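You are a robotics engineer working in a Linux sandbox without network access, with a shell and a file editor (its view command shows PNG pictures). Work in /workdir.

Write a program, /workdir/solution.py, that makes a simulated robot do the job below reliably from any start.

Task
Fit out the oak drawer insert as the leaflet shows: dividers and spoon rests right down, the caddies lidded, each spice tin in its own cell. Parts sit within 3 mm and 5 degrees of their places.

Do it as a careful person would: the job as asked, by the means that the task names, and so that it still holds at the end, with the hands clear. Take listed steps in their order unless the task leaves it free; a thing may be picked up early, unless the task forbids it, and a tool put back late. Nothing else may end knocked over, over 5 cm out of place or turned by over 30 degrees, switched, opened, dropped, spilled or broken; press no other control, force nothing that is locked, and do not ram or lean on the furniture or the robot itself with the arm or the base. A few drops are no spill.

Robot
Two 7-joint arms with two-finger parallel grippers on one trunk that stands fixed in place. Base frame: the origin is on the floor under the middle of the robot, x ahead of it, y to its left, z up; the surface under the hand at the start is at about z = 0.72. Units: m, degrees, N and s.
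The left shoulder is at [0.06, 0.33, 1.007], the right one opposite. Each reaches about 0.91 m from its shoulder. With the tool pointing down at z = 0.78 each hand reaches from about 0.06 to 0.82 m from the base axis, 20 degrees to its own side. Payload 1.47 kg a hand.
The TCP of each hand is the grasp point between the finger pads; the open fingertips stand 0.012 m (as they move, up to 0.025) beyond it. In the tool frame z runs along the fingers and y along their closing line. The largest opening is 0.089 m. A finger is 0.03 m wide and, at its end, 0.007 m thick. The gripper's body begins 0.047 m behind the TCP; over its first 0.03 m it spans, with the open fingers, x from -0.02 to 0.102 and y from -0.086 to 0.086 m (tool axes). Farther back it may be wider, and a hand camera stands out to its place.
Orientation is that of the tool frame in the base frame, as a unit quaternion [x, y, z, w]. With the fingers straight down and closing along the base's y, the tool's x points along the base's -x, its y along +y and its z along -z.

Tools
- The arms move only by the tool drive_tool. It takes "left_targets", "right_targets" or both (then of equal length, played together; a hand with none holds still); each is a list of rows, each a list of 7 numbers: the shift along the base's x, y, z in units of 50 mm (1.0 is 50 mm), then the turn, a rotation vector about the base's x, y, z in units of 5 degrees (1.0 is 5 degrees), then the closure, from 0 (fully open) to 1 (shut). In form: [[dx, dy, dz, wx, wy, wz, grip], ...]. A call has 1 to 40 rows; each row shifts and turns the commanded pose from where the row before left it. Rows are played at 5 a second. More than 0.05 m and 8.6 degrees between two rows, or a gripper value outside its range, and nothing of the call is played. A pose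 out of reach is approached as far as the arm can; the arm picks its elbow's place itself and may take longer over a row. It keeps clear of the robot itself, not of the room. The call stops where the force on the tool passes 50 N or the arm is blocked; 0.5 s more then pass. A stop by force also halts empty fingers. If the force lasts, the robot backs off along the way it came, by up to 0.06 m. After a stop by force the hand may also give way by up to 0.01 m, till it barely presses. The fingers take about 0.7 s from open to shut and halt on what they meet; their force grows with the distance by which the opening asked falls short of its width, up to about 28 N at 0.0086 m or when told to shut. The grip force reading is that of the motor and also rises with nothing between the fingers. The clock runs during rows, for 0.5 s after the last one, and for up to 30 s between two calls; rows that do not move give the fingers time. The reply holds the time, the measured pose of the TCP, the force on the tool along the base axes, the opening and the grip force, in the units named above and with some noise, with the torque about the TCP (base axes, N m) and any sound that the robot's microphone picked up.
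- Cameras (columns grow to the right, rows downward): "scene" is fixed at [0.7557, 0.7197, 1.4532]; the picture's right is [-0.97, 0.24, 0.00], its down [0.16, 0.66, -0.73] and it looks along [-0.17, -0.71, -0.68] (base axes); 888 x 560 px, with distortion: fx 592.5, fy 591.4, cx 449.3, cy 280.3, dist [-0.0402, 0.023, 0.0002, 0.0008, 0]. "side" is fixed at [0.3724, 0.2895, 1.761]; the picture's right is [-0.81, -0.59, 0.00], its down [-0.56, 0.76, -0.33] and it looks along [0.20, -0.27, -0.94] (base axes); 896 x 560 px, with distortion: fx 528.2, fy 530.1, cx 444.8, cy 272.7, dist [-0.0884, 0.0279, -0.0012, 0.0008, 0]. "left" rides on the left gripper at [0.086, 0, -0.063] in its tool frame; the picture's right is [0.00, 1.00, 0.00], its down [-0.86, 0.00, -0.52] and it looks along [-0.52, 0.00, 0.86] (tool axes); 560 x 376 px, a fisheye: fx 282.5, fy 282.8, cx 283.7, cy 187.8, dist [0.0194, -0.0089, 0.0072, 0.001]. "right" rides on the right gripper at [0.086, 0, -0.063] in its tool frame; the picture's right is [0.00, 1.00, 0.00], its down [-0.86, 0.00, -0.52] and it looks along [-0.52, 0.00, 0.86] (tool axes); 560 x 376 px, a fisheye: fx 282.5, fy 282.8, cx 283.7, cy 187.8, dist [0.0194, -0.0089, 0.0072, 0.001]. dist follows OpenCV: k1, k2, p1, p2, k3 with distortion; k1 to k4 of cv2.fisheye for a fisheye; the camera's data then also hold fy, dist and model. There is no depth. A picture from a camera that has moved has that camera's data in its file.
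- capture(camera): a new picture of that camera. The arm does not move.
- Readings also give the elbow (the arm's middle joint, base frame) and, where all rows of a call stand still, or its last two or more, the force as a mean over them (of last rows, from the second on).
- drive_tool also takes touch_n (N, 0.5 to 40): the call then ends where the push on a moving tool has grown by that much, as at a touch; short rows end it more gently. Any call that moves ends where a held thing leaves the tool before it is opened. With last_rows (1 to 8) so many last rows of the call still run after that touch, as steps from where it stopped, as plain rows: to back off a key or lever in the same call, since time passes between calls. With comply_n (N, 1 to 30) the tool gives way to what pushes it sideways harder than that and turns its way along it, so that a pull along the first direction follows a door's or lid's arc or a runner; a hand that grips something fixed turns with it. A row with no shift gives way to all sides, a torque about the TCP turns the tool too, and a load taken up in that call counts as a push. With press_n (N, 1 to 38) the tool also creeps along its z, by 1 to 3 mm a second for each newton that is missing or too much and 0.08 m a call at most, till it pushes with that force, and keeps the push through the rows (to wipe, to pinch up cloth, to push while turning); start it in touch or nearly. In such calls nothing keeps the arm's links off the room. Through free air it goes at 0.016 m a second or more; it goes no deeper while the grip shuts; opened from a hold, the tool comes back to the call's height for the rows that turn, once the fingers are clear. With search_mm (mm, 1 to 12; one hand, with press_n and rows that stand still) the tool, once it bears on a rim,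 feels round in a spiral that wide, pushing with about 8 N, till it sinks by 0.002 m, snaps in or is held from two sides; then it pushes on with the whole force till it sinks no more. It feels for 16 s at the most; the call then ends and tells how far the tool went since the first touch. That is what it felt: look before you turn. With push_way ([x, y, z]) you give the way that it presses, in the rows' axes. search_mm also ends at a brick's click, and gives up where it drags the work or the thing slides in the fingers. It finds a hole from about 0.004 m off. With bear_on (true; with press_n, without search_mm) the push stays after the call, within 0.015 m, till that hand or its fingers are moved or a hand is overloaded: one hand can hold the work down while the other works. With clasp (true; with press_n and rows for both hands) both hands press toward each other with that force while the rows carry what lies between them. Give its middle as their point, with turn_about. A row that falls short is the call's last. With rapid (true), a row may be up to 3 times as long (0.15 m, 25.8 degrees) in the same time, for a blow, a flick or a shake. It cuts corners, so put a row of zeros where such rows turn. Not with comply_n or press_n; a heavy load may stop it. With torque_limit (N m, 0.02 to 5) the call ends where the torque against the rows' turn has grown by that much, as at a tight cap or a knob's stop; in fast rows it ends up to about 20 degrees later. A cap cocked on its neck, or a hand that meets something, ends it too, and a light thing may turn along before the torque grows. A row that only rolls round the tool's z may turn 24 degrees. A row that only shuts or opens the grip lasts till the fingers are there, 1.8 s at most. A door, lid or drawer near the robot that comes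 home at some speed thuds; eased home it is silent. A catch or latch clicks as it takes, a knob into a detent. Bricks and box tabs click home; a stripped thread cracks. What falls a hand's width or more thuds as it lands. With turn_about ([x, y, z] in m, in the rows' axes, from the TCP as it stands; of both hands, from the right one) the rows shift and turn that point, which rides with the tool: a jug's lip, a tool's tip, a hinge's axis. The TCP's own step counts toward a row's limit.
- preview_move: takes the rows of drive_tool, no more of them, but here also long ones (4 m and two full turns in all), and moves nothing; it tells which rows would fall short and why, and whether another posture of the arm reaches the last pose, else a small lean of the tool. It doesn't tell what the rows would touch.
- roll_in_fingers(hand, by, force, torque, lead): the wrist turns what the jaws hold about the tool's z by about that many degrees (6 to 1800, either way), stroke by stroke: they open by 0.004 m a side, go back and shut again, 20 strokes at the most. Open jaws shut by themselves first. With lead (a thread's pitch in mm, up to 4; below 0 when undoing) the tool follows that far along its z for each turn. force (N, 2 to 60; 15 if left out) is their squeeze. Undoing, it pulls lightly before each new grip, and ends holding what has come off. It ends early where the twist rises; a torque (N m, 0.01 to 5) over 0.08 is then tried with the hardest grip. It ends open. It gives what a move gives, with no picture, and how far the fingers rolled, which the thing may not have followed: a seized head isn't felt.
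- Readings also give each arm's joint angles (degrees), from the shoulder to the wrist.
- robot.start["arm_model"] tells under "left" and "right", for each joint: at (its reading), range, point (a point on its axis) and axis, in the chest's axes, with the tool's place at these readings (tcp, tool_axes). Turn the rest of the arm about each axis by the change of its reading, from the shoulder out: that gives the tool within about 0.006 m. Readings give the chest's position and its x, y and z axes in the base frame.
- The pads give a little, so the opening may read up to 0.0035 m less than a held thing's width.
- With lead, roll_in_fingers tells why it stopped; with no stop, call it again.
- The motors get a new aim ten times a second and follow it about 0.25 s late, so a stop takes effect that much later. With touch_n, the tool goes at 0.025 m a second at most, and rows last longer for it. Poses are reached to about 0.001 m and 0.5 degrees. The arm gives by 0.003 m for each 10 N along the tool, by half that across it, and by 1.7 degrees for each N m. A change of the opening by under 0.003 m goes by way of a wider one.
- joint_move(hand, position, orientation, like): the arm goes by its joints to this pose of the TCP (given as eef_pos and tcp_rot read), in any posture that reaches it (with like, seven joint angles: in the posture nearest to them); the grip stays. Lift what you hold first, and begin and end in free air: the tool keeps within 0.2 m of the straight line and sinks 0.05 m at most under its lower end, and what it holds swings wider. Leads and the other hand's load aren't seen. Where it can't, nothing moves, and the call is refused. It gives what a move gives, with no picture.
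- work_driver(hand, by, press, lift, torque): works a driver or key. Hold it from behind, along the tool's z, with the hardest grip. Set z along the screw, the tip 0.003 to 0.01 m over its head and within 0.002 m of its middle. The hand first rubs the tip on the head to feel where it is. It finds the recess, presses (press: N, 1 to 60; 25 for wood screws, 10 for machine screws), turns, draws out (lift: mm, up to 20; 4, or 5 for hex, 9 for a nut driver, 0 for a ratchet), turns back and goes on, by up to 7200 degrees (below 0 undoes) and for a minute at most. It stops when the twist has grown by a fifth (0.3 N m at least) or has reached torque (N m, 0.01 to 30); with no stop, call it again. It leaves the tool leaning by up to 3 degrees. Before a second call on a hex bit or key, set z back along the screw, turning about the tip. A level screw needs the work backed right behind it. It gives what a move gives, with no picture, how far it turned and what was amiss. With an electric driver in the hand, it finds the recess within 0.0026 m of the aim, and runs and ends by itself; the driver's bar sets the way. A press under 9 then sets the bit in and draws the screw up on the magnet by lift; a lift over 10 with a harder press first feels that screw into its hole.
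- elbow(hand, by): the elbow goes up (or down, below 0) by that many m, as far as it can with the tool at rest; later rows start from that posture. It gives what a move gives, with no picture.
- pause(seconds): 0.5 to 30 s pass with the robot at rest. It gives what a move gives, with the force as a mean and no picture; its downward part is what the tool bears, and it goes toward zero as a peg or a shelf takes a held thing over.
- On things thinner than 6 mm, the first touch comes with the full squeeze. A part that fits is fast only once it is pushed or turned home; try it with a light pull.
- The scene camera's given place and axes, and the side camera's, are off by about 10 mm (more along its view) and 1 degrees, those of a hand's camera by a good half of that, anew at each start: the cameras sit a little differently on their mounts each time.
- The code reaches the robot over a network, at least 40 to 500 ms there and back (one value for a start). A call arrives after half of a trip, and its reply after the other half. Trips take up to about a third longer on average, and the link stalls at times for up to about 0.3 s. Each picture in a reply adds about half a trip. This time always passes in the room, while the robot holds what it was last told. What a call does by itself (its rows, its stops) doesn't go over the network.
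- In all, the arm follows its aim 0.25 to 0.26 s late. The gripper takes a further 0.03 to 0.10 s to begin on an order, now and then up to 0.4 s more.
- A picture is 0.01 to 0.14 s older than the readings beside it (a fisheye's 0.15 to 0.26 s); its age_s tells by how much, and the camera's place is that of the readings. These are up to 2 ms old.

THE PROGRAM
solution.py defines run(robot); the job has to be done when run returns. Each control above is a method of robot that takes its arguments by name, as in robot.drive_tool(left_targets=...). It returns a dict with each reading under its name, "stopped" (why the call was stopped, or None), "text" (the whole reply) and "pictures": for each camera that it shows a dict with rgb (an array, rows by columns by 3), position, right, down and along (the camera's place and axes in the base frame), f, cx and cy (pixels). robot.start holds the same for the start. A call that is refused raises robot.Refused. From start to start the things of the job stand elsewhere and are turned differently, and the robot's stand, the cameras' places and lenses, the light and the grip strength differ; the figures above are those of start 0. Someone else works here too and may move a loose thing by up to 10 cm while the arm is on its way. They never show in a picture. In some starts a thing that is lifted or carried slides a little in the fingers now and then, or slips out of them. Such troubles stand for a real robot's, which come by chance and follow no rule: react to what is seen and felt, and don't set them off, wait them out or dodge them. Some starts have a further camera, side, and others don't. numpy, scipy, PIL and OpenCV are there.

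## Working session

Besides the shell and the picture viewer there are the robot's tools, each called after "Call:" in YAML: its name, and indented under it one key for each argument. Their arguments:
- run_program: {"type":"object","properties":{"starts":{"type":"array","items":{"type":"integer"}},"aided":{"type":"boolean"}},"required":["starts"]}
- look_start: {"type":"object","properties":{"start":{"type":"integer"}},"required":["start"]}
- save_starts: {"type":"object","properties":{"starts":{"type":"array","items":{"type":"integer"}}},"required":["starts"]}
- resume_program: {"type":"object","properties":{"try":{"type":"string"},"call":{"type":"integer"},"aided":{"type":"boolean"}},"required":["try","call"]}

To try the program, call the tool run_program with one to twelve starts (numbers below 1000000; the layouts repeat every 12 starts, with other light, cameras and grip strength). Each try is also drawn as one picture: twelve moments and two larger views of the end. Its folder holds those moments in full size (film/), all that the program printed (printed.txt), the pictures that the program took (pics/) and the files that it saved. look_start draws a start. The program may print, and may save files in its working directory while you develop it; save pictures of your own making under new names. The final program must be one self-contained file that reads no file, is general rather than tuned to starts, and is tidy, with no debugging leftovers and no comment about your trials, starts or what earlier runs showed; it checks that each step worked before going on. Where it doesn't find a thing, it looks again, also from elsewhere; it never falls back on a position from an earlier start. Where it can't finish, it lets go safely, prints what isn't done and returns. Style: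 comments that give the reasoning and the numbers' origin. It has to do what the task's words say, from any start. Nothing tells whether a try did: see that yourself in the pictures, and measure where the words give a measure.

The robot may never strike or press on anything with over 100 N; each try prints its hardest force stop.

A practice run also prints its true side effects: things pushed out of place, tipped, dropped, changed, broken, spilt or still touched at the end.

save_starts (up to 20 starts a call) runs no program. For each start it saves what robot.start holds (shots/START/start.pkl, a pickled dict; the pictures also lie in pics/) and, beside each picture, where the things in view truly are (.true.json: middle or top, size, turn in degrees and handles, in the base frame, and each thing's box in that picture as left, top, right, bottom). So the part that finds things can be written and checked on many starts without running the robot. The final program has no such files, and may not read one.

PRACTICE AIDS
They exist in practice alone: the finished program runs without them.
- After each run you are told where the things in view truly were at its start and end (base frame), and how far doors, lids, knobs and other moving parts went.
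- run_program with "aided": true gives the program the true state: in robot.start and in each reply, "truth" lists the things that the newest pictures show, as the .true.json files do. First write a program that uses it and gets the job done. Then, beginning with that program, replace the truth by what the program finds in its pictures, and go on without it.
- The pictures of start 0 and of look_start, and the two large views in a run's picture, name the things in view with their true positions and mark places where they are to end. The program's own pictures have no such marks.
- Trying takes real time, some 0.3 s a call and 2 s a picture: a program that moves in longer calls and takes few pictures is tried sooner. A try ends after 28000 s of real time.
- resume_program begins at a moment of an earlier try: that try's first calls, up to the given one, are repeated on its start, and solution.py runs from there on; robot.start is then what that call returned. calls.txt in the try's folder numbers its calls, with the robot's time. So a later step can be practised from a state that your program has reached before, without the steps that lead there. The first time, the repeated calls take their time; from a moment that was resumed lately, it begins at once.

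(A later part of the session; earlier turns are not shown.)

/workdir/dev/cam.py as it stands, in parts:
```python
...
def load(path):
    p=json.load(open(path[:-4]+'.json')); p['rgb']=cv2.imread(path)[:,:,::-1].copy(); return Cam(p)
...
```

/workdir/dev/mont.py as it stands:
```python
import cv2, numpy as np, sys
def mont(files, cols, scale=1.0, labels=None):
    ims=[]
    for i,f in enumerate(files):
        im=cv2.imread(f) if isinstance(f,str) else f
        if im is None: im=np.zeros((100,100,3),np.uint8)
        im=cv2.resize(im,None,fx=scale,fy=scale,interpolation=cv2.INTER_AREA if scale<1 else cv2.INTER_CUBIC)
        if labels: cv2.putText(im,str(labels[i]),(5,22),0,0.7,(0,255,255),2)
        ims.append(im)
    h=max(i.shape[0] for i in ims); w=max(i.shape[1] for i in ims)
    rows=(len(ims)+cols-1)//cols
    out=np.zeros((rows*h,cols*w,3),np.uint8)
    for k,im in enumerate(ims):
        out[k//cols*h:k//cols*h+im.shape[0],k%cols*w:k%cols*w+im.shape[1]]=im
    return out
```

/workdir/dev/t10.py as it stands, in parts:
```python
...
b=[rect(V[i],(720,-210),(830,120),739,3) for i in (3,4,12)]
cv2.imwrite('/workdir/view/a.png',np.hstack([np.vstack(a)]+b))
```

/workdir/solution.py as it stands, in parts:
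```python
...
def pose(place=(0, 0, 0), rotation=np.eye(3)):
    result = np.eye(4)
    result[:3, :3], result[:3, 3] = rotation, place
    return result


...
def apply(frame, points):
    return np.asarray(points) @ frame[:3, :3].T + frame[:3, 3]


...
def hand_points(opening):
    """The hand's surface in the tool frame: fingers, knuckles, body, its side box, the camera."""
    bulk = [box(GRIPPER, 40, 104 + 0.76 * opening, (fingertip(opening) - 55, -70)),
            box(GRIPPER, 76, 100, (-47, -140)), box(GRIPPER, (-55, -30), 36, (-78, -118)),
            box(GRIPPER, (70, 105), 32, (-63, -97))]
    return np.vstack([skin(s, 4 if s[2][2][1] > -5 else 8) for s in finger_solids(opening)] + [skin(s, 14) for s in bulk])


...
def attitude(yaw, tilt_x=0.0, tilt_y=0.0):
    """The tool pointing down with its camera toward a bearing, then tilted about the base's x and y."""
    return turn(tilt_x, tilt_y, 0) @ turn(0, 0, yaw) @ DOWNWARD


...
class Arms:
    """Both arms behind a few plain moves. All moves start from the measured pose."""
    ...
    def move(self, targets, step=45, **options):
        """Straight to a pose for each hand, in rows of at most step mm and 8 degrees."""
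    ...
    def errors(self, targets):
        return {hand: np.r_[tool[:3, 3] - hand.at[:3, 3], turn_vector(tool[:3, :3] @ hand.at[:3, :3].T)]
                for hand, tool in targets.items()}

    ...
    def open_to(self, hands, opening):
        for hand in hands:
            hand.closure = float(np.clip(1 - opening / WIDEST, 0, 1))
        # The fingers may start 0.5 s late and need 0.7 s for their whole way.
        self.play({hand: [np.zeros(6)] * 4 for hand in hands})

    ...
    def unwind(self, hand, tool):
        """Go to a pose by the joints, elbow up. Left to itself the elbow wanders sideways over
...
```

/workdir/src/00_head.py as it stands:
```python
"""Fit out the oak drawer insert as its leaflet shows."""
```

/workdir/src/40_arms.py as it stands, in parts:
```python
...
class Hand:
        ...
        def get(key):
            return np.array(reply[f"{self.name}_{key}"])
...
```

```bash
cd /workdir && cat dev/lib.py && cat lg raw && cat dev/t6.py dev/t8.py && ls runs dev && nproc && free -g
```

```text
import sys,glob,pickle,json,time,os
sys.path.insert(0,'/workdir/dev')
from mont import mont
for _f in sorted(glob.glob('/workdir/src/[1-8]*.py')): exec(compile(open(_f).read(),_f,'exec'))
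def loadpic(f):
    p=json.load(open(f[:-4]+'.json')); p['rgb']=cv2.imread(f)[:,:,::-1].copy(); return p
KD={'oak drawer insert':INSERT,'long divider':LONG,'cross divider':CROSS,'spoon rest':REST,'walnut caddy':CADDY,'caddy lid':LID,**{k+' tin':v for k,v in TINS.items()}}
SH={k:v.shape for k,v in KD.items()}; KN={v.name:v for v in KD.values()}
VERB=[0]
def log(*a):
    if VERB[0]: print(*a)
def log_reply(r): pass
def delta(A, B): return np.r_[A[:3, 3] - B[:3, 3], turn_vector(A[:3, :3] @ B[:3, :3].T)].round(2).tolist()
def truth(n):
    T={}
    for f in glob.glob(f'/workdir/shots/{n%12}/pics/*.true.json'):
        for t in json.load(open(f))['things']: T[(t['name'],tuple(t['centre']))]=t
    return [Thing(SH[t['name']],pose([t['centre'][0]*1e3,t['centre'][1]*1e3,t['foot_top_z'][0]*1e3],turn(0,0,t['yaw'])),t['name']) for t in T.values()]
def survey_files(n): return [x for x in sorted(glob.glob(f'/workdir/runs/007_start{n}/pics/*.png')) if '000_' not in x]
MOUNT=pose([86.4,0,-63.6],Rotation.from_matrix(np.array([[0,1,0],[-.8563,0,-.5165],[-.5165,0,.8563]]).T).as_matrix())
class FakeHand:
    def __init__(s,n): s.name=n; s.opening=88.9; s.mount_error=np.eye(4); s.white=np.ones(3)
def mkview(f,h,opening=88.9):
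    p=loadpic(f); h.opening=opening
    h.at=pose(np.array(p['position'])*1e3,Rotation.from_matrix(np.array([p['right'],p['down'],p['along']]).T).as_matrix())@inverse(MOUNT)
    return View(p,h)
def survey(n):
    H={k:FakeHand(k) for k in ('left','right')}
    return H,[mkview(f,H['right' if 'right' in f else 'left']) for f in survey_files(n)]
def yaw(T): return np.degrees(np.arctan2(T[1,0],T[0,0]))
def show(T): return f"{T[0,3]:.2f} {T[1,3]:.2f} {T[2,3]:.2f} yaw {yaw(T):.2f} tilt {angle(T[:3,2],UP):.1f}"
def overlay(v,things,scene,k=2,gamma=0.7,crop=None):
    im=cv2.resize((np.clip(v.rgb/255,0,1)**gamma*255).astype(np.uint8)[:,:,::-1],None,fx=k,fy=k,interpolation=cv2.INTER_CUBIC); pts=[]
    for t in things:
        for e in edges_of(t,[v],scene,0):
            o,m=e.match(np.zeros(len(e.points)),1.3); pts.append(e.pixels)
            for p,mm in zip(e.pixels,m):
                cv2.circle(im,tuple(np.rint(((p+0.5)*k-0.5)*16).astype(int)),14,(0,255,0) if mm>0.5 else (0,255,255) if mm>0.2 else (255,0,255),-1,cv2.LINE_AA,4)
    if crop and pts:
        c=(np.concatenate(pts).min(0)+np.concatenate(pts).max(0))/2*k
        im=cv2.getRectSubPix(im,(crop,crop),(float(int(c[0])),float(int(c[1]))))
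    return im
def calibrated(n):
    H,V=survey(n); T,M=pickle.load(open(f'/workdir/dev/cal{n}.pkl','rb'))
    for h,m in zip(H.values(),M): h.mount_error=m
    return H,V,Thing(INSERT.shape,T,'insert')
np.set_printoptions(suppress=True,linewidth=200,legacy='1.25')
from collections import defaultdict
def edge_stats(acc,thing,views,scene,fold=(1,1,0),blur=2.0):
    """pool residuals by model edge"""
    sh=thing.shape
    for e in edges_of(thing,views,scene,2):
        o,m=e.match(np.zeros(len(e.points)),blur); loc=apply(inverse(thing.at),e.points); g=e.gain@thing.at[:3,:3]
        from scipy.spatial import cKDTree
        idx=cKDTree(sh.points).query(loc)[1]
        for i,oo,mm,gg in zip(idx,o,m,g):
            if mm<0.3: continue
            p=sh.points[i]; t=sh.tangents[i]; n=sh.normals[i]
            if sh.smooth[i]: key=('sil',round(np.hypot(*p[:2]),1)); row=[gg@unit(n.sum(0)),0]
            elif abs(np.abs(t).max()-1)>1e-9: key=('rim',round(np.hypot(*p[:2]),1),round(p[2],1)); row=[gg@n[0],gg@n[1]]
            else:
                ax=np.abs(t).argmax(); oth=[k for k in range(3) if k!=ax]; sg=np.where(np.array(fold)*(p<0),-1,1)
                key=('xyz'[ax],)+tuple(round(p[k]*sg[k],1) for k in oth); row=[gg[k]*sg[k] for k in oth]
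            acc[key].append((*row,oo))
def edge_report(acc,minn=60):
    for key in sorted(acc,key=str):
        a=np.array(acc[key])
        if len(a)<minn: continue
        w=np.ones(len(a))
        for _ in range(5):
            A=a[:,:2]*w[:,None]; x=np.linalg.solve(A.T@a[:,:2]+np.eye(2)*5,A.T@a[:,2]); r=a[:,2]-a[:,:2]@x; w=1/(1+(r/0.5)**2)
        print(key,len(a),'shift',x.round(2),'mad %.2f'%np.median(np.abs(r)))

class FakeRobot:
    class Refused(Exception): pass
    def __init__(s,n=0): s.start=pickle.load(open(f'/workdir/shots/{n}/start.pkl','rb'))
def truejob(n):
    j=Job(FakeRobot(n))
    for t in truth(n):
        p=[p for p in [j.insert]+j.parts if p.at is None and p.shape is t.shape][0]; p.at=t.at
    return j
def pics(run):
    out={}
    with open(f'/workdir/runs/{run}/pics.pkl','rb') as f:
        while True:
            try: p=pickle.load(f); out[p['n']]=p
            except EOFError: return out
class Run:
    def __init__(s,run):
        s.run=run; s.P=pics(run); s.H={k:FakeHand(k) for k in ('left','right')}
        s.files=[x for x in sorted(glob.glob(f'/workdir/runs/{run}/pics/*.png'),key=lambda x:int(os.path.basename(x).split('_')[0])) if '/000_' not in x]
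        s.ns=list(s.P)
        for p in s.P.values(): s.H[p['hand']].mount_error=p['mount']
    def view(s,n):
        p=s.P[n]; h=s.H[p['hand']]; h.at=p['at']; h.opening=p['opening']
        v=View(loadpic(s.files[s.ns.index(n)]),h); v.tool=p['at']; return v
    def scene(s,n): return [Thing(KN[name].shape,at,name) for name,at in s.P[n]['scene']]
    def job(s,n):
        j=Job(FakeRobot(0)); j.table=s.P[n]['table']
        for name,at in s.P[n]['scene']:
            q=[q for q in [j.insert]+j.parts if q.at is None and q.name==name][0]; q.at=at
        return j
import re
def events(run,pat):
    out=[];kind=None
    for l in open(f'/workdir/runs/{run}/log.txt'):
        m=re.search(r'==== step \d+ (.*)',l)
        if m: kind=m.group(1).strip()
        if pat in l: out.append((int(l.split()[1][1:]),kind,l.strip()))
    return out
def held(R,n,kind):
    v=R.view(n); sc=R.scene(n)
    part=min([t for t in sc if t.name==kind],key=lambda t:np.linalg.norm(t.middle-v.tool[:3,3]))
    return v,sc,part
#!/bin/bash
# lg RUN START [from-pattern] : condensed log
f=$(ls -d /workdir/runs/$1_start$2)/log.txt
grep -v 'candidate\|truth\|  >\|settle' $f | sed -e 's/array(//g; s/])/]/g; s/stopped in row [0-9]* ([a-z]* hand): //; s/the force on the tool changed by as much as was asked; the commanded pose now lies on the row.s line, as far along as the tool got/touch/; s/ cpu[0-9]*//; s/  */ /g' | sed -n "/${3:-.}/,\$p" | cut -c1-${4:-190}
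#!/bin/bash
# raw RUN START from to hand(l|r|b)
awk -v a=$3 -v b=$4 '{n=substr($2,2)+0; if(n>=a&&n<=b) print}' /workdir/runs/$1_start$2/log.txt | grep -v 'candidate\|settle' | sed -e 's/ cpu[0-9]*//; s/array(//g; s/stopped in row/row/; s/; the commanded.*//; s/the force on the tool changed by as much as was asked/touch/; s/  */ /g' | { if [ "$5" = l ]; then sed 's/ r \[[^j]*j\[[^]]*\]//'; elif [ "$5" = r ]; then sed 's/> l \[[^j]*j\[[^]]*\]/>/'; else cat; fi; } | cut -c1-170
from lib import *
for k in KD.values():
    if k.pinches: t0=time.time(); print(k.name,len(k.grips),'%.1fs'%(time.time()-t0),sorted({(round(g.tool[2,3]),round(g.contact)) for g in k.grips if g.tool[2,2]<-0.999}))
for n in map(int,sys.argv[1:]):
    j=truejob(n); out=[]
    for kind,seat in LEAFLET:
        part=min([p for p in j.parts if p.kind is kind and p.seat is None],key=lambda p: np.linalg.norm(p.middle[:2] - (300, 0)))
        t0=time.time(); pl=j.plan(part,j.insert.at@seat); dt=time.time()-t0
        if pl is None: out.append(kind.name[:4]+' NONE'); part.at=j.insert.at@seat
        else:
            h=list(pl.holds)[-1]; t=pl.picks[h]; u=pl.place@pl.holds[h]
            out.append('%s %s %.0f %s>%d z%.0f c%.1f/%.1f %.0fs'%(kind.name[:4],h.name[0],pl.cost,h.angles(t)[0].round().astype(int).tolist(),h.angles(u)[0][0],kind.shape.high[2]-apply(pl.holds[h],[0,0,fingertip(pl.width)])[2],j.clearance([t],pl.width+2*GAP,part)[0],j.clearance([u],pl.width+2*RELEASE,part)[0],dt)); part.at=pl.place
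        part.seat=seat
    print(n,' | '.join(out))
from lib import *
runs=sys.argv[1:]
rows=defaultdict(list)
for run in runs:
    R=Run(run); seen=set()
    for n,kind,l in events(run,'hand fit'):
        if 'div' in kind: continue
        v,sc,part=held(R,n,kind); part.held=True; b=part.at; ax=v.tool[:3,:3]
        s=fit(part,[v],sc,(3,1,3,0.1,3,3 if kind=='lid' else 0.1),(5,0,5,0,6,0),ax)
        foot=(part.at[:3,3]-b[:3,3])@ax; rot=turn_vector(part.at[:3,:3]@b[:3,:3].T)@ax
        rows[kind].append('%s/%d %.2f[%.1f %.1f %.1f|%.1f%s]'%(run[9:],n,s,*foot,rot[1],' %.1f'%rot[2] if kind=='lid' else ''))
for k,r in rows.items(): print(k,':','  '.join(r))
dev:
base.py
cal0.pkl
cal1.pkl
cal10.pkl
cal11.pkl
cal2.pkl
cal3.pkl
cal4.pkl
cal5.pkl
cal6.pkl
cal7.pkl
cal8.pkl
cal9.pkl
cam.py
col.pkl
colours.py
colours2.py
ex1.py
ex2.py
ex3.py
ex4.py
ex5.py
fit0.py
lib.py
mont.py
parts0.pkl
parts1.pkl
parts10.pkl
parts11.pkl
parts2.pkl
parts3.pkl
parts4.pkl
parts5.pkl
parts6.pkl
parts7.pkl
parts8.pkl
parts9.pkl
rect.py
t1.py
t10.py
t2.py
t3.py
t4.py
t5.py
t6.py
t7.py
t8.py
t9.py
x0.pkl

runs:
002_start0
003_start0
005_start0
005_start12
006_start0
006_start11
006_start12
006_start3
006_start5
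006_start7
006_start8
006_start9
007_start0
007_start1
007_start10
007_start11
007_start2
007_start3
007_start4
007_start5
007_start6
007_start7
007_start8
007_start9
008_start0
008_start10
008_start3
009_start1
009_start10
009_start3
009_start8
010_start0
010_start1
010_start11
010_start12
010_start3
010_start8
2
               total        used        free      shared  buff/cache   available
Mem:               3           0           3           0           0           3
Swap:              0           0           0
```

View /workdir/start0/pics/000_scene.png

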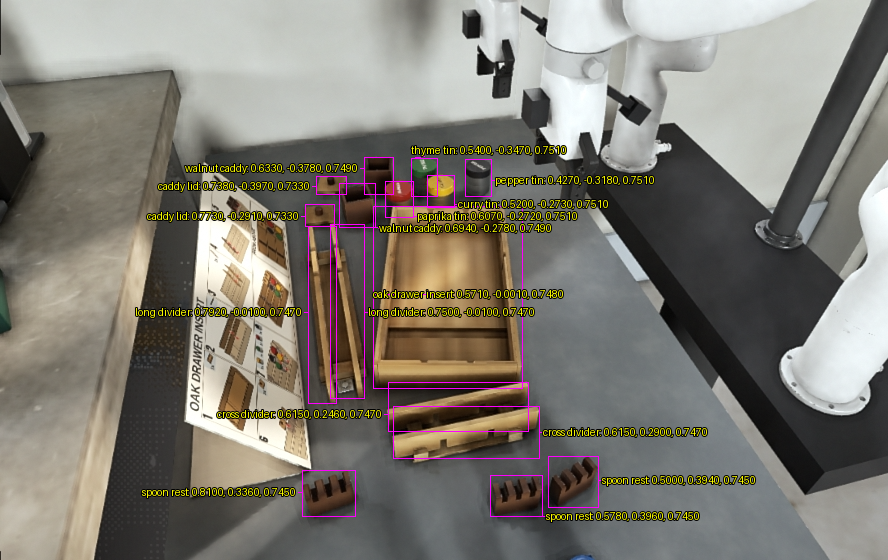

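View /workdir/start0/pics/000_side.png

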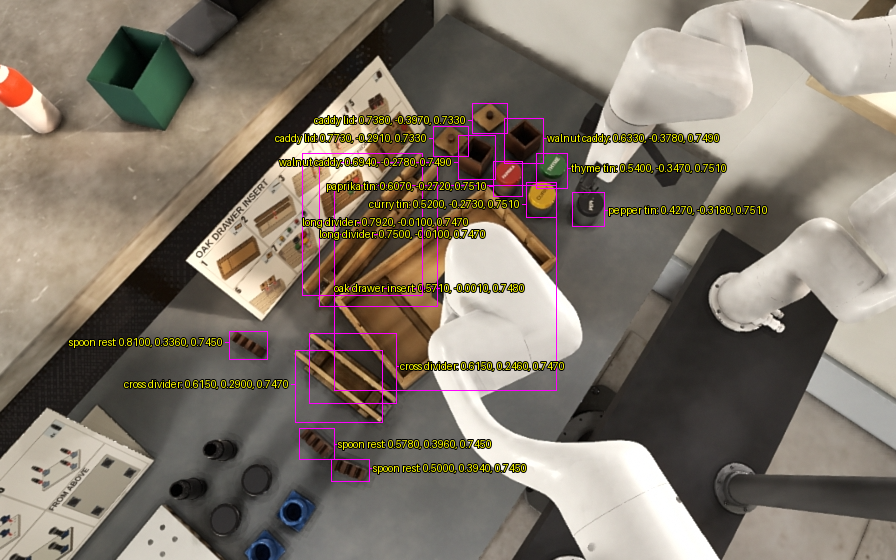

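```bash
cd /workdir && cat dev/mont.py | head -20; python3 - <<'E'
import sys; sys.path.insert(0,'dev')
from lib import *
s=pickle.load(open('shots/0/start.pkl','rb'))
for h in ('left','right'):
    m=s['arm_model'][h]
    print(h,m if not isinstance(m,dict) else {k:(v if k!='joints' else '') for k,v in m.items()})
    if isinstance(m,dict) and 'joints' in m:
        for j in m['joints']: print(j)
E
grep -n "blocked\|passed its" runs/010_start*/log.txt | cut -c1-260 | head
```

```text
import cv2, numpy as np, sys
def mont(files, cols, scale=1.0, labels=None):
    ims=[]
    for i,f in enumerate(files):
        im=cv2.imread(f) if isinstance(f,str) else f
        if im is None: im=np.zeros((100,100,3),np.uint8)
        im=cv2.resize(im,None,fx=scale,fy=scale,interpolation=cv2.INTER_AREA if scale<1 else cv2.INTER_CUBIC)
        if labels: cv2.putText(im,str(labels[i]),(5,22),0,0.7,(0,255,255),2)
        ims.append(im)
    h=max(i.shape[0] for i in ims); w=max(i.shape[1] for i in ims)
    rows=(len(ims)+cols-1)//cols
    out=np.zeros((rows*h,cols*w,3),np.uint8)
    for k,im in enumerate(ims):
        out[k//cols*h:k//cols*h+im.shape[0],k%cols*w:k%cols*w+im.shape[1]]=im
    return out
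left {'at': [31.97, -6.48, -2.63, 113.2, -0.31, 73.28, -150.53], 'range': [[-175.0, 175.0], [-116.0, 118.0], [-175.0, 175.0], [-3.0, 181.0], [-175.0, 175.0], [-95.0, 178.0], [-175.0, 175.0]], 'point': [[0.06, 0.33, 0.0], [0.06, 0.33, 0.0], [0.0319, 0.3475, 0.2911], [0.0774, 0.322, 0.297], [0.3827, 0.1501, 0.2727], [0.3827, 0.1501, 0.2727], [0.4489, 0.1128, 0.1757]], 'axis': [[0.0, 0.0, -1.0], [0.5294, 0.8484, 0.0], [0.0958, -0.0598, -0.9936], [0.4902, 0.8716, -0.0052], [-0.834, 0.4708, 0.2878], [0.4916, 0.8708, 0.0], [0.0, 0.0, 1.0]], 'slides': [False, False, False, False, False, False, False], 'tcp': [0.4489, 0.1128, 0.0259], 'tool_axes': [[-1.0, -0.0005, 0.0001], [-0.0005, 1.0, 0.0], [0.0, 0.0, -1.0]]}
right {'at': [68.52, -27.63, -45.76, 127.33, -20.25, 73.73, -147.9], 'range': [[-175.0, 175.0], [-116.0, 118.0], [-175.0, 175.0], [-3.0, 181.0], [-175.0, 175.0], [-95.0, 178.0], [-175.0, 175.0]], 'point': [[0.06, -0.33, 0.0], [0.06, -0.33, 0.0], [0.0103, -0.4564, 0.2596], [0.0571, -0.44, 0.2766], [0.3671, -0.2771, 0.2505], [0.3671, -0.2771, 0.2505], [0.4315, -0.2367, 0.1535]], 'axis': [[0.0, 0.0, 1.0], [-0.9306, 0.3661, 0.0], [-0.1698, -0.4315, 0.886], [-0.4168, 0.8461, 0.3322], [0.813, 0.5104, -0.28], [-0.5317, 0.8469, 0.0], [0.0001, 0.0, -1.0]], 'slides': [False, False, False, False, False, False, False], 'tcp': [0.4315, -0.2367, 0.0037], 'tool_axes': [[-1.0, -0.0004, -0.0001], [-0.0004, 1.0, 0.0], [0.0001, 0.0, -1.0]]}
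runs/010_start0/log.txt:717: 889.1 c570 cpu46   > l [400.3, 340.2, 969.4] o89.0/0 F[1, -1, 0] j[0, 64, -2] r [321.2, -318.7, 901.8] o88.8/0 F[0, 0, 0] j[-28, 50, 30] stopped in row 1 (right hand): the arm was blocked (forearm on something outside); the command
```

```bash
cd /workdir && python3 - <<'E'
import sys; sys.path.insert(0,'dev')
from lib import *
# rectify the leaflet's plane from the scene camera for 16 starts
ims=[]
for n in list(range(12))+[13,20,26,31]:
    f=f'shots/{n}/pics/000_scene.png'
    im=cv2.imread(f); p=json.load(open(f[:-4]+'.json'))
    K=np.array([[p['f'],0,p['cx']],[0,p.get('fy',p['f']),p['cy']],[0,0,1]])
    R=np.array([p['right'],p['down'],p['along']]); c=np.array(p['position'])
    ys=np.linspace(0.32,-0.32,400); ts=np.linspace(0.26,-0.02,170)
    Y,T=np.meshgrid(ys,ts)
    P=np.stack([0.85+T*0.55,Y,0.72+T*0.83],-1).reshape(-1,3)
    px,_=cv2.projectPoints((P-c)@R.T,np.zeros(3),np.zeros(3),K,np.array(p.get('dist',[0]*5),float))
    px=px.reshape(170,400,2).astype(np.float32)
    o=cv2.remap(im,px,None,cv2.INTER_CUBIC); cv2.putText(o,str(n),(3,15),0,0.5,(0,0,255),2); ims.append(o)
cv2.imwrite('view/a.png',np.vstack([np.hstack(ims[i:i+4]) for i in range(0,16,4)]))
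E
```

```text
(no output)
```

View /workdir/view/a.png

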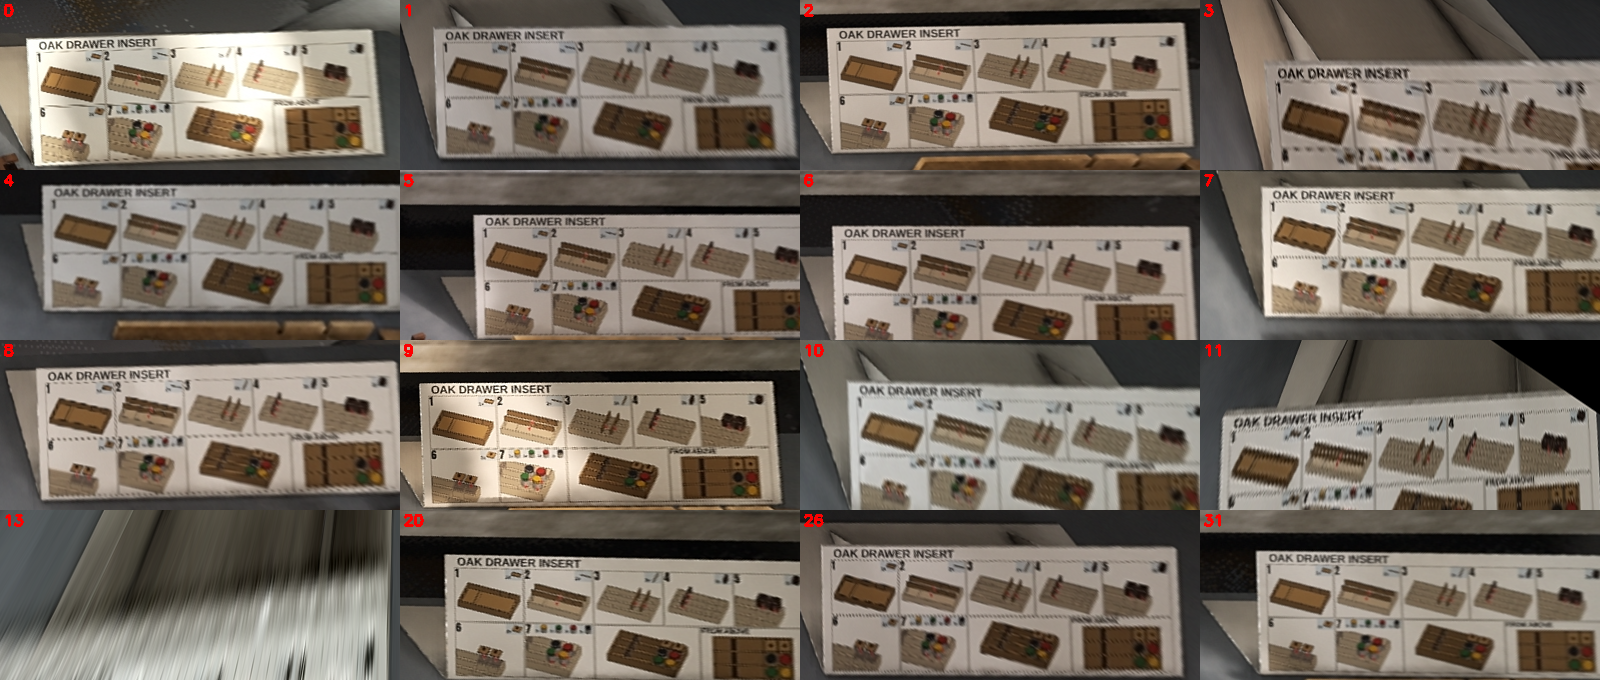

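```bash
cd /workdir && ./raw 010 0 560 572 r; ls runs/010_start0; tail -3 runs/010_start0/calls.txt | cut -c1-400; tail -5 runs/010_start0/printed.txt | cut -c1-300; ls runs/010_start0/film
```

```text
 875.7 c560 > r [427.9, -316.8, 789.8] o65.5/0 F[0, 0, 0] j[-35, 29, -16] 
 877.6 c561 > r [427.9, -316.8, 789.8] o55.0/24 F[-1, 0, 1] j[-35, 29, -16] 
 879.8 c562 > r [429.8, -317.2, 850.6] o45.7/0 F[0, 0, 0] j[-38, 41, -7] row 7 (right hand): the held thing left the tool
 880.9 c563 > r [428.8, -316.9, 849.0] o45.7/0 F[0, 1, -1] j[-38, 41, -7] 
 880.9 c564 truth pepper tin (0.428, -0.317, 0.751) -62.0 0
 880.9 c564 MISHAP a move didn't arrive (row 7 (right hand): the held thing left the tool
 883.4 c565 > r [428.8, -316.9, 849.0] o88.8/0 F[-1, 0, 0] j[-38, 41, -7] 
 884.5 c566 > r [427.4, -316.5, 862.8] o88.8/0 F[0, 0, 0] j[-36, 44, -6] 
 886.5 c567 > r [320.4, -317.4, 901.5] o88.8/0 F[0, 0, 0] j[-29, 50, 29] 
 887.6 c568 > r [320.5, -318.2, 901.8] o88.8/0 F[0, 0, 0] j[-29, 50, 29] 
 889.1 c570 > r [321.2, -318.7, 901.8] o88.8/0 F[0, 0, 0] j[-28, 50, 30] row 1 (right hand): the arm was blocked (forearm on something outside)
calls.txt
film
film.png
log.txt
pics
pics.pkl
printed.txt
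solution.py
568 887.6 s drive_tool
569 887.9 s capture
570 889.1 s drive_tool
    self.arms.go(over)
    ~~~~~~~~~~~~^^^^^^
  File "solution.py", line 706, in go
    raise Mishap(f"a move didn't arrive ({stopped or 'out of reach'})")
<run_path>.Mishap: a move didn't arrive (stopped in row 1 (right hand): the arm was blocked (forearm on something outside); the commanded pose is now the measured one)
00_0s.png
01_39s.png
02_62s.png
03_98s.png
04_126s.png
05_217s.png
06_274s.png
07_382s.png
08_477s.png
09_656s.png
10_772s.png
11_889s.png
```

View /workdir/runs/010_start0/film/11_889s.png

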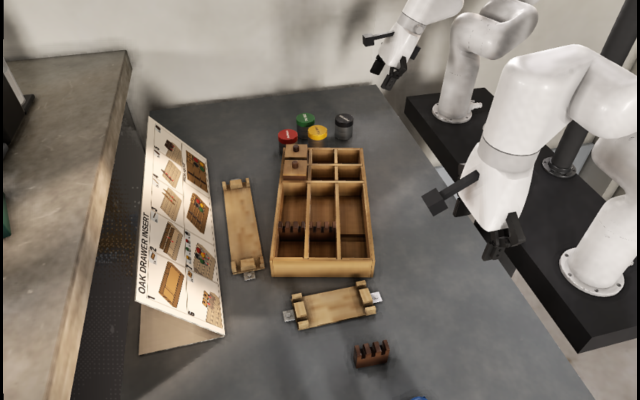

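```bash
cd /workdir && cp solution.py keep_010.py && cat src/00_head.py src/1*.py src/2*.py src/3*.py src/4*.py > solution.py && cat >> solution.py <<'E'
def log(*a): pass
def log_reply(r): pass
def log_picture(r,h): pass
def gap(arms,L,R):
    from scipy.spatial import cKDTree
    return cKDTree(apply(L,hand_points(int(arms.left.opening)))).query(apply(R,hand_points(int(arms.right.opening))))[0].min()
def run(robot):
    arms=Arms(robot); l,r=arms.hands
    def home():
        for h in arms.hands: arms.unwind(h,pose((400,340*h.side,970),attitude(0)))
    def trial(name,RL,RR,offs):
        home()
        C=np.array([400,0,920.])
        for k,(dx,back) in enumerate(offs):
            L=pose(C+[dx/2,0,0]-back*RL[:,2],RL); R=pose(C-[dx/2,0,0]-back*RR[:,2],RR)
            st=arms.move({l:L,r:R},30 if k==0 else 8)
            e=arms.errors({l:L,r:R})
            print(name,dx,back,'gap want %.0f got %.0f'%(gap(arms,L,R),gap(arms,l.at,r.at)),[np.linalg.norm(v[:3]).round(1) for v in e.values()],np.round(l.force),(st or '')[:150])
            if k==0: print('   ',np.round(l.joints),np.round(r.joints))
            if st: break
        arms.move({h:pose(-70*h.at[:3,2])@h.at for h in arms.hands},20)
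    arms.open_to([l],50); arms.open_to([r],25)
    trial('perp',attitude(0,-45,0),attitude(0,45,0),[(130,80),(130,0),(110,0),(90,0),(70,0),(55,0),(45,0)])
    arms.open_to([l],60); arms.open_to([r],70)
    trial('face',attitude(-90,-70,0),attitude(0,70,0),[(0,90),(0,50),(0,35),(0,25),(0,15),(0,8),(0,0)])
    home()
E
```

```text
(no output)
```

Call:
run_program:
  starts: [0]
  aided: true

```text
start 0: the program ran to its end; ended at 55 s after 26 calls; force stops 0; side effects: none; picture: runs/011_start0/film.png
truly, at the start (base frame, m): oak drawer insert middle [0.571, -0.001, 0.748], turned -104.0 degrees; long divider middle [0.75, -0.01, 0.747], turned -90.0 degrees; cross divider middle [0.615, 0.29, 0.747], turned 0.0 degrees; long divider middle [0.792, -0.01, 0.747], turned -90.0 degrees; cross divider middle [0.615, 0.246, 0.747], turned 0.0 degrees; spoon rest middle [0.5, 0.394, 0.745], turned 17.0 degrees; spoon rest middle [0.578, 0.396, 0.745], turned -3.0 degrees; spoon rest middle [0.81, 0.336, 0.745], turned 7.0 degrees; pepper tin middle [0.427, -0.318, 0.751], turned -61.0 degrees; paprika tin middle [0.607, -0.272, 0.751], turned -94.0 degrees; thyme tin middle [0.54, -0.347, 0.751], turned -89.0 degrees; curry tin middle [0.52, -0.273, 0.751], turned -92.0 degrees; walnut caddy middle [0.694, -0.278, 0.749], turned -85.0 degrees; caddy lid middle [0.773, -0.291, 0.733], turned -92.0 degrees; walnut caddy middle [0.633, -0.378, 0.749], turned -102.0 degrees; caddy lid middle [0.738, -0.397, 0.733], turned -102.0 degrees
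truly, at the end (base frame, m): oak drawer insert middle [0.571, -0.001, 0.748], turned -104.0 degrees; long divider middle [0.75, -0.01, 0.747], turned -90.0 degrees; cross divider middle [0.615, 0.29, 0.747], turned 0.0 degrees; long divider middle [0.792, -0.01, 0.747], turned -90.0 degrees; cross divider middle [0.615, 0.246, 0.747], turned 0.0 degrees; spoon rest middle [0.5, 0.394, 0.745], turned 17.0 degrees; spoon rest middle [0.578, 0.396, 0.745], turned -3.0 degrees; spoon rest middle [0.81, 0.336, 0.745], turned 7.0 degrees; pepper tin middle [0.427, -0.318, 0.751], turned -61.0 degrees; paprika tin middle [0.607, -0.272, 0.751], turned -94.0 degrees; thyme tin middle [0.54, -0.347, 0.751], turned -89.0 degrees; curry tin middle [0.52, -0.273, 0.751], turned -92.0 degrees; walnut caddy middle [0.694, -0.278, 0.749], turned -85.0 degrees; caddy lid middle [0.773, -0.291, 0.733], turned -92.0 degrees; walnut caddy middle [0.633, -0.378, 0.749], turned -102.0 degrees; caddy lid middle [0.738, -0.397, 0.733], turned -102.0 degrees
perp 130 80 gap want 110 got 108 [np.float64(2.8), np.float64(1.1)] [1. 0. 0.] 
    [ 16.  -4.   4. 130.  57.  53. -16.] [ 26. -30.   2. 154.  58.  48. -10.]
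perp 130 0 gap want 13 got 13 [np.float64(1.4), np.float64(1.2)] [ 0.  1. -0.] 
perp 110 0 gap want 8 got 8 [np.float64(1.5), np.float64(0.9)] [-0.  1.  0.] 
perp 90 0 gap want 8 got 9 [np.float64(1.8), np.float64(1.0)] [-1.  0.  1.] 
perp 70 0 gap want 7 got 7 [np.float64(1.9), np.float64(0.7)] [-2. -0. -0.] 
perp 55 0 gap want 2 got 4 [np.float64(1.2), np.float64(0.8)] [ 0.  1. -0.] 
perp 45 0 gap want 2 got 3 [np.float64(0.9), np.float64(0.8)] [-1. -0.  1.] 
face 0 90 gap want 117 got 115 [np.float64(1.8), np.float64(1.5)] [0. 0. 0.] 
    [  36.   -8.  -28.  148.   81.   66. -138.] [ 20.  -8. -14. 148.  81.  69. -48.]
face 0 50 gap want 47 got 47 [np.float64(0.8), np.float64(0.8)] [-1. -0.  0.] 
face 0 35 gap want 27 got 27 [np.float64(1.5), np.float64(1.6)] [-0.  0.  0.] 
face 0 25 gap want 22 got 21 [np.float64(1.1), np.float64(0.8)] [ 0.  0. -0.] 
face 0 15 gap want 18 got 17 [np.float64(0.9), np.float64(0.5)] [ 1.  0. -0.] 
face 0 8 gap want 9 got 9 [np.float64(0.4), np.float64(1.0)] [ 0. -0. -1.] 
face 0 0 gap want 3 got 2 [np.float64(1.0), np.float64(1.5)] [1. 0. 0.]
```

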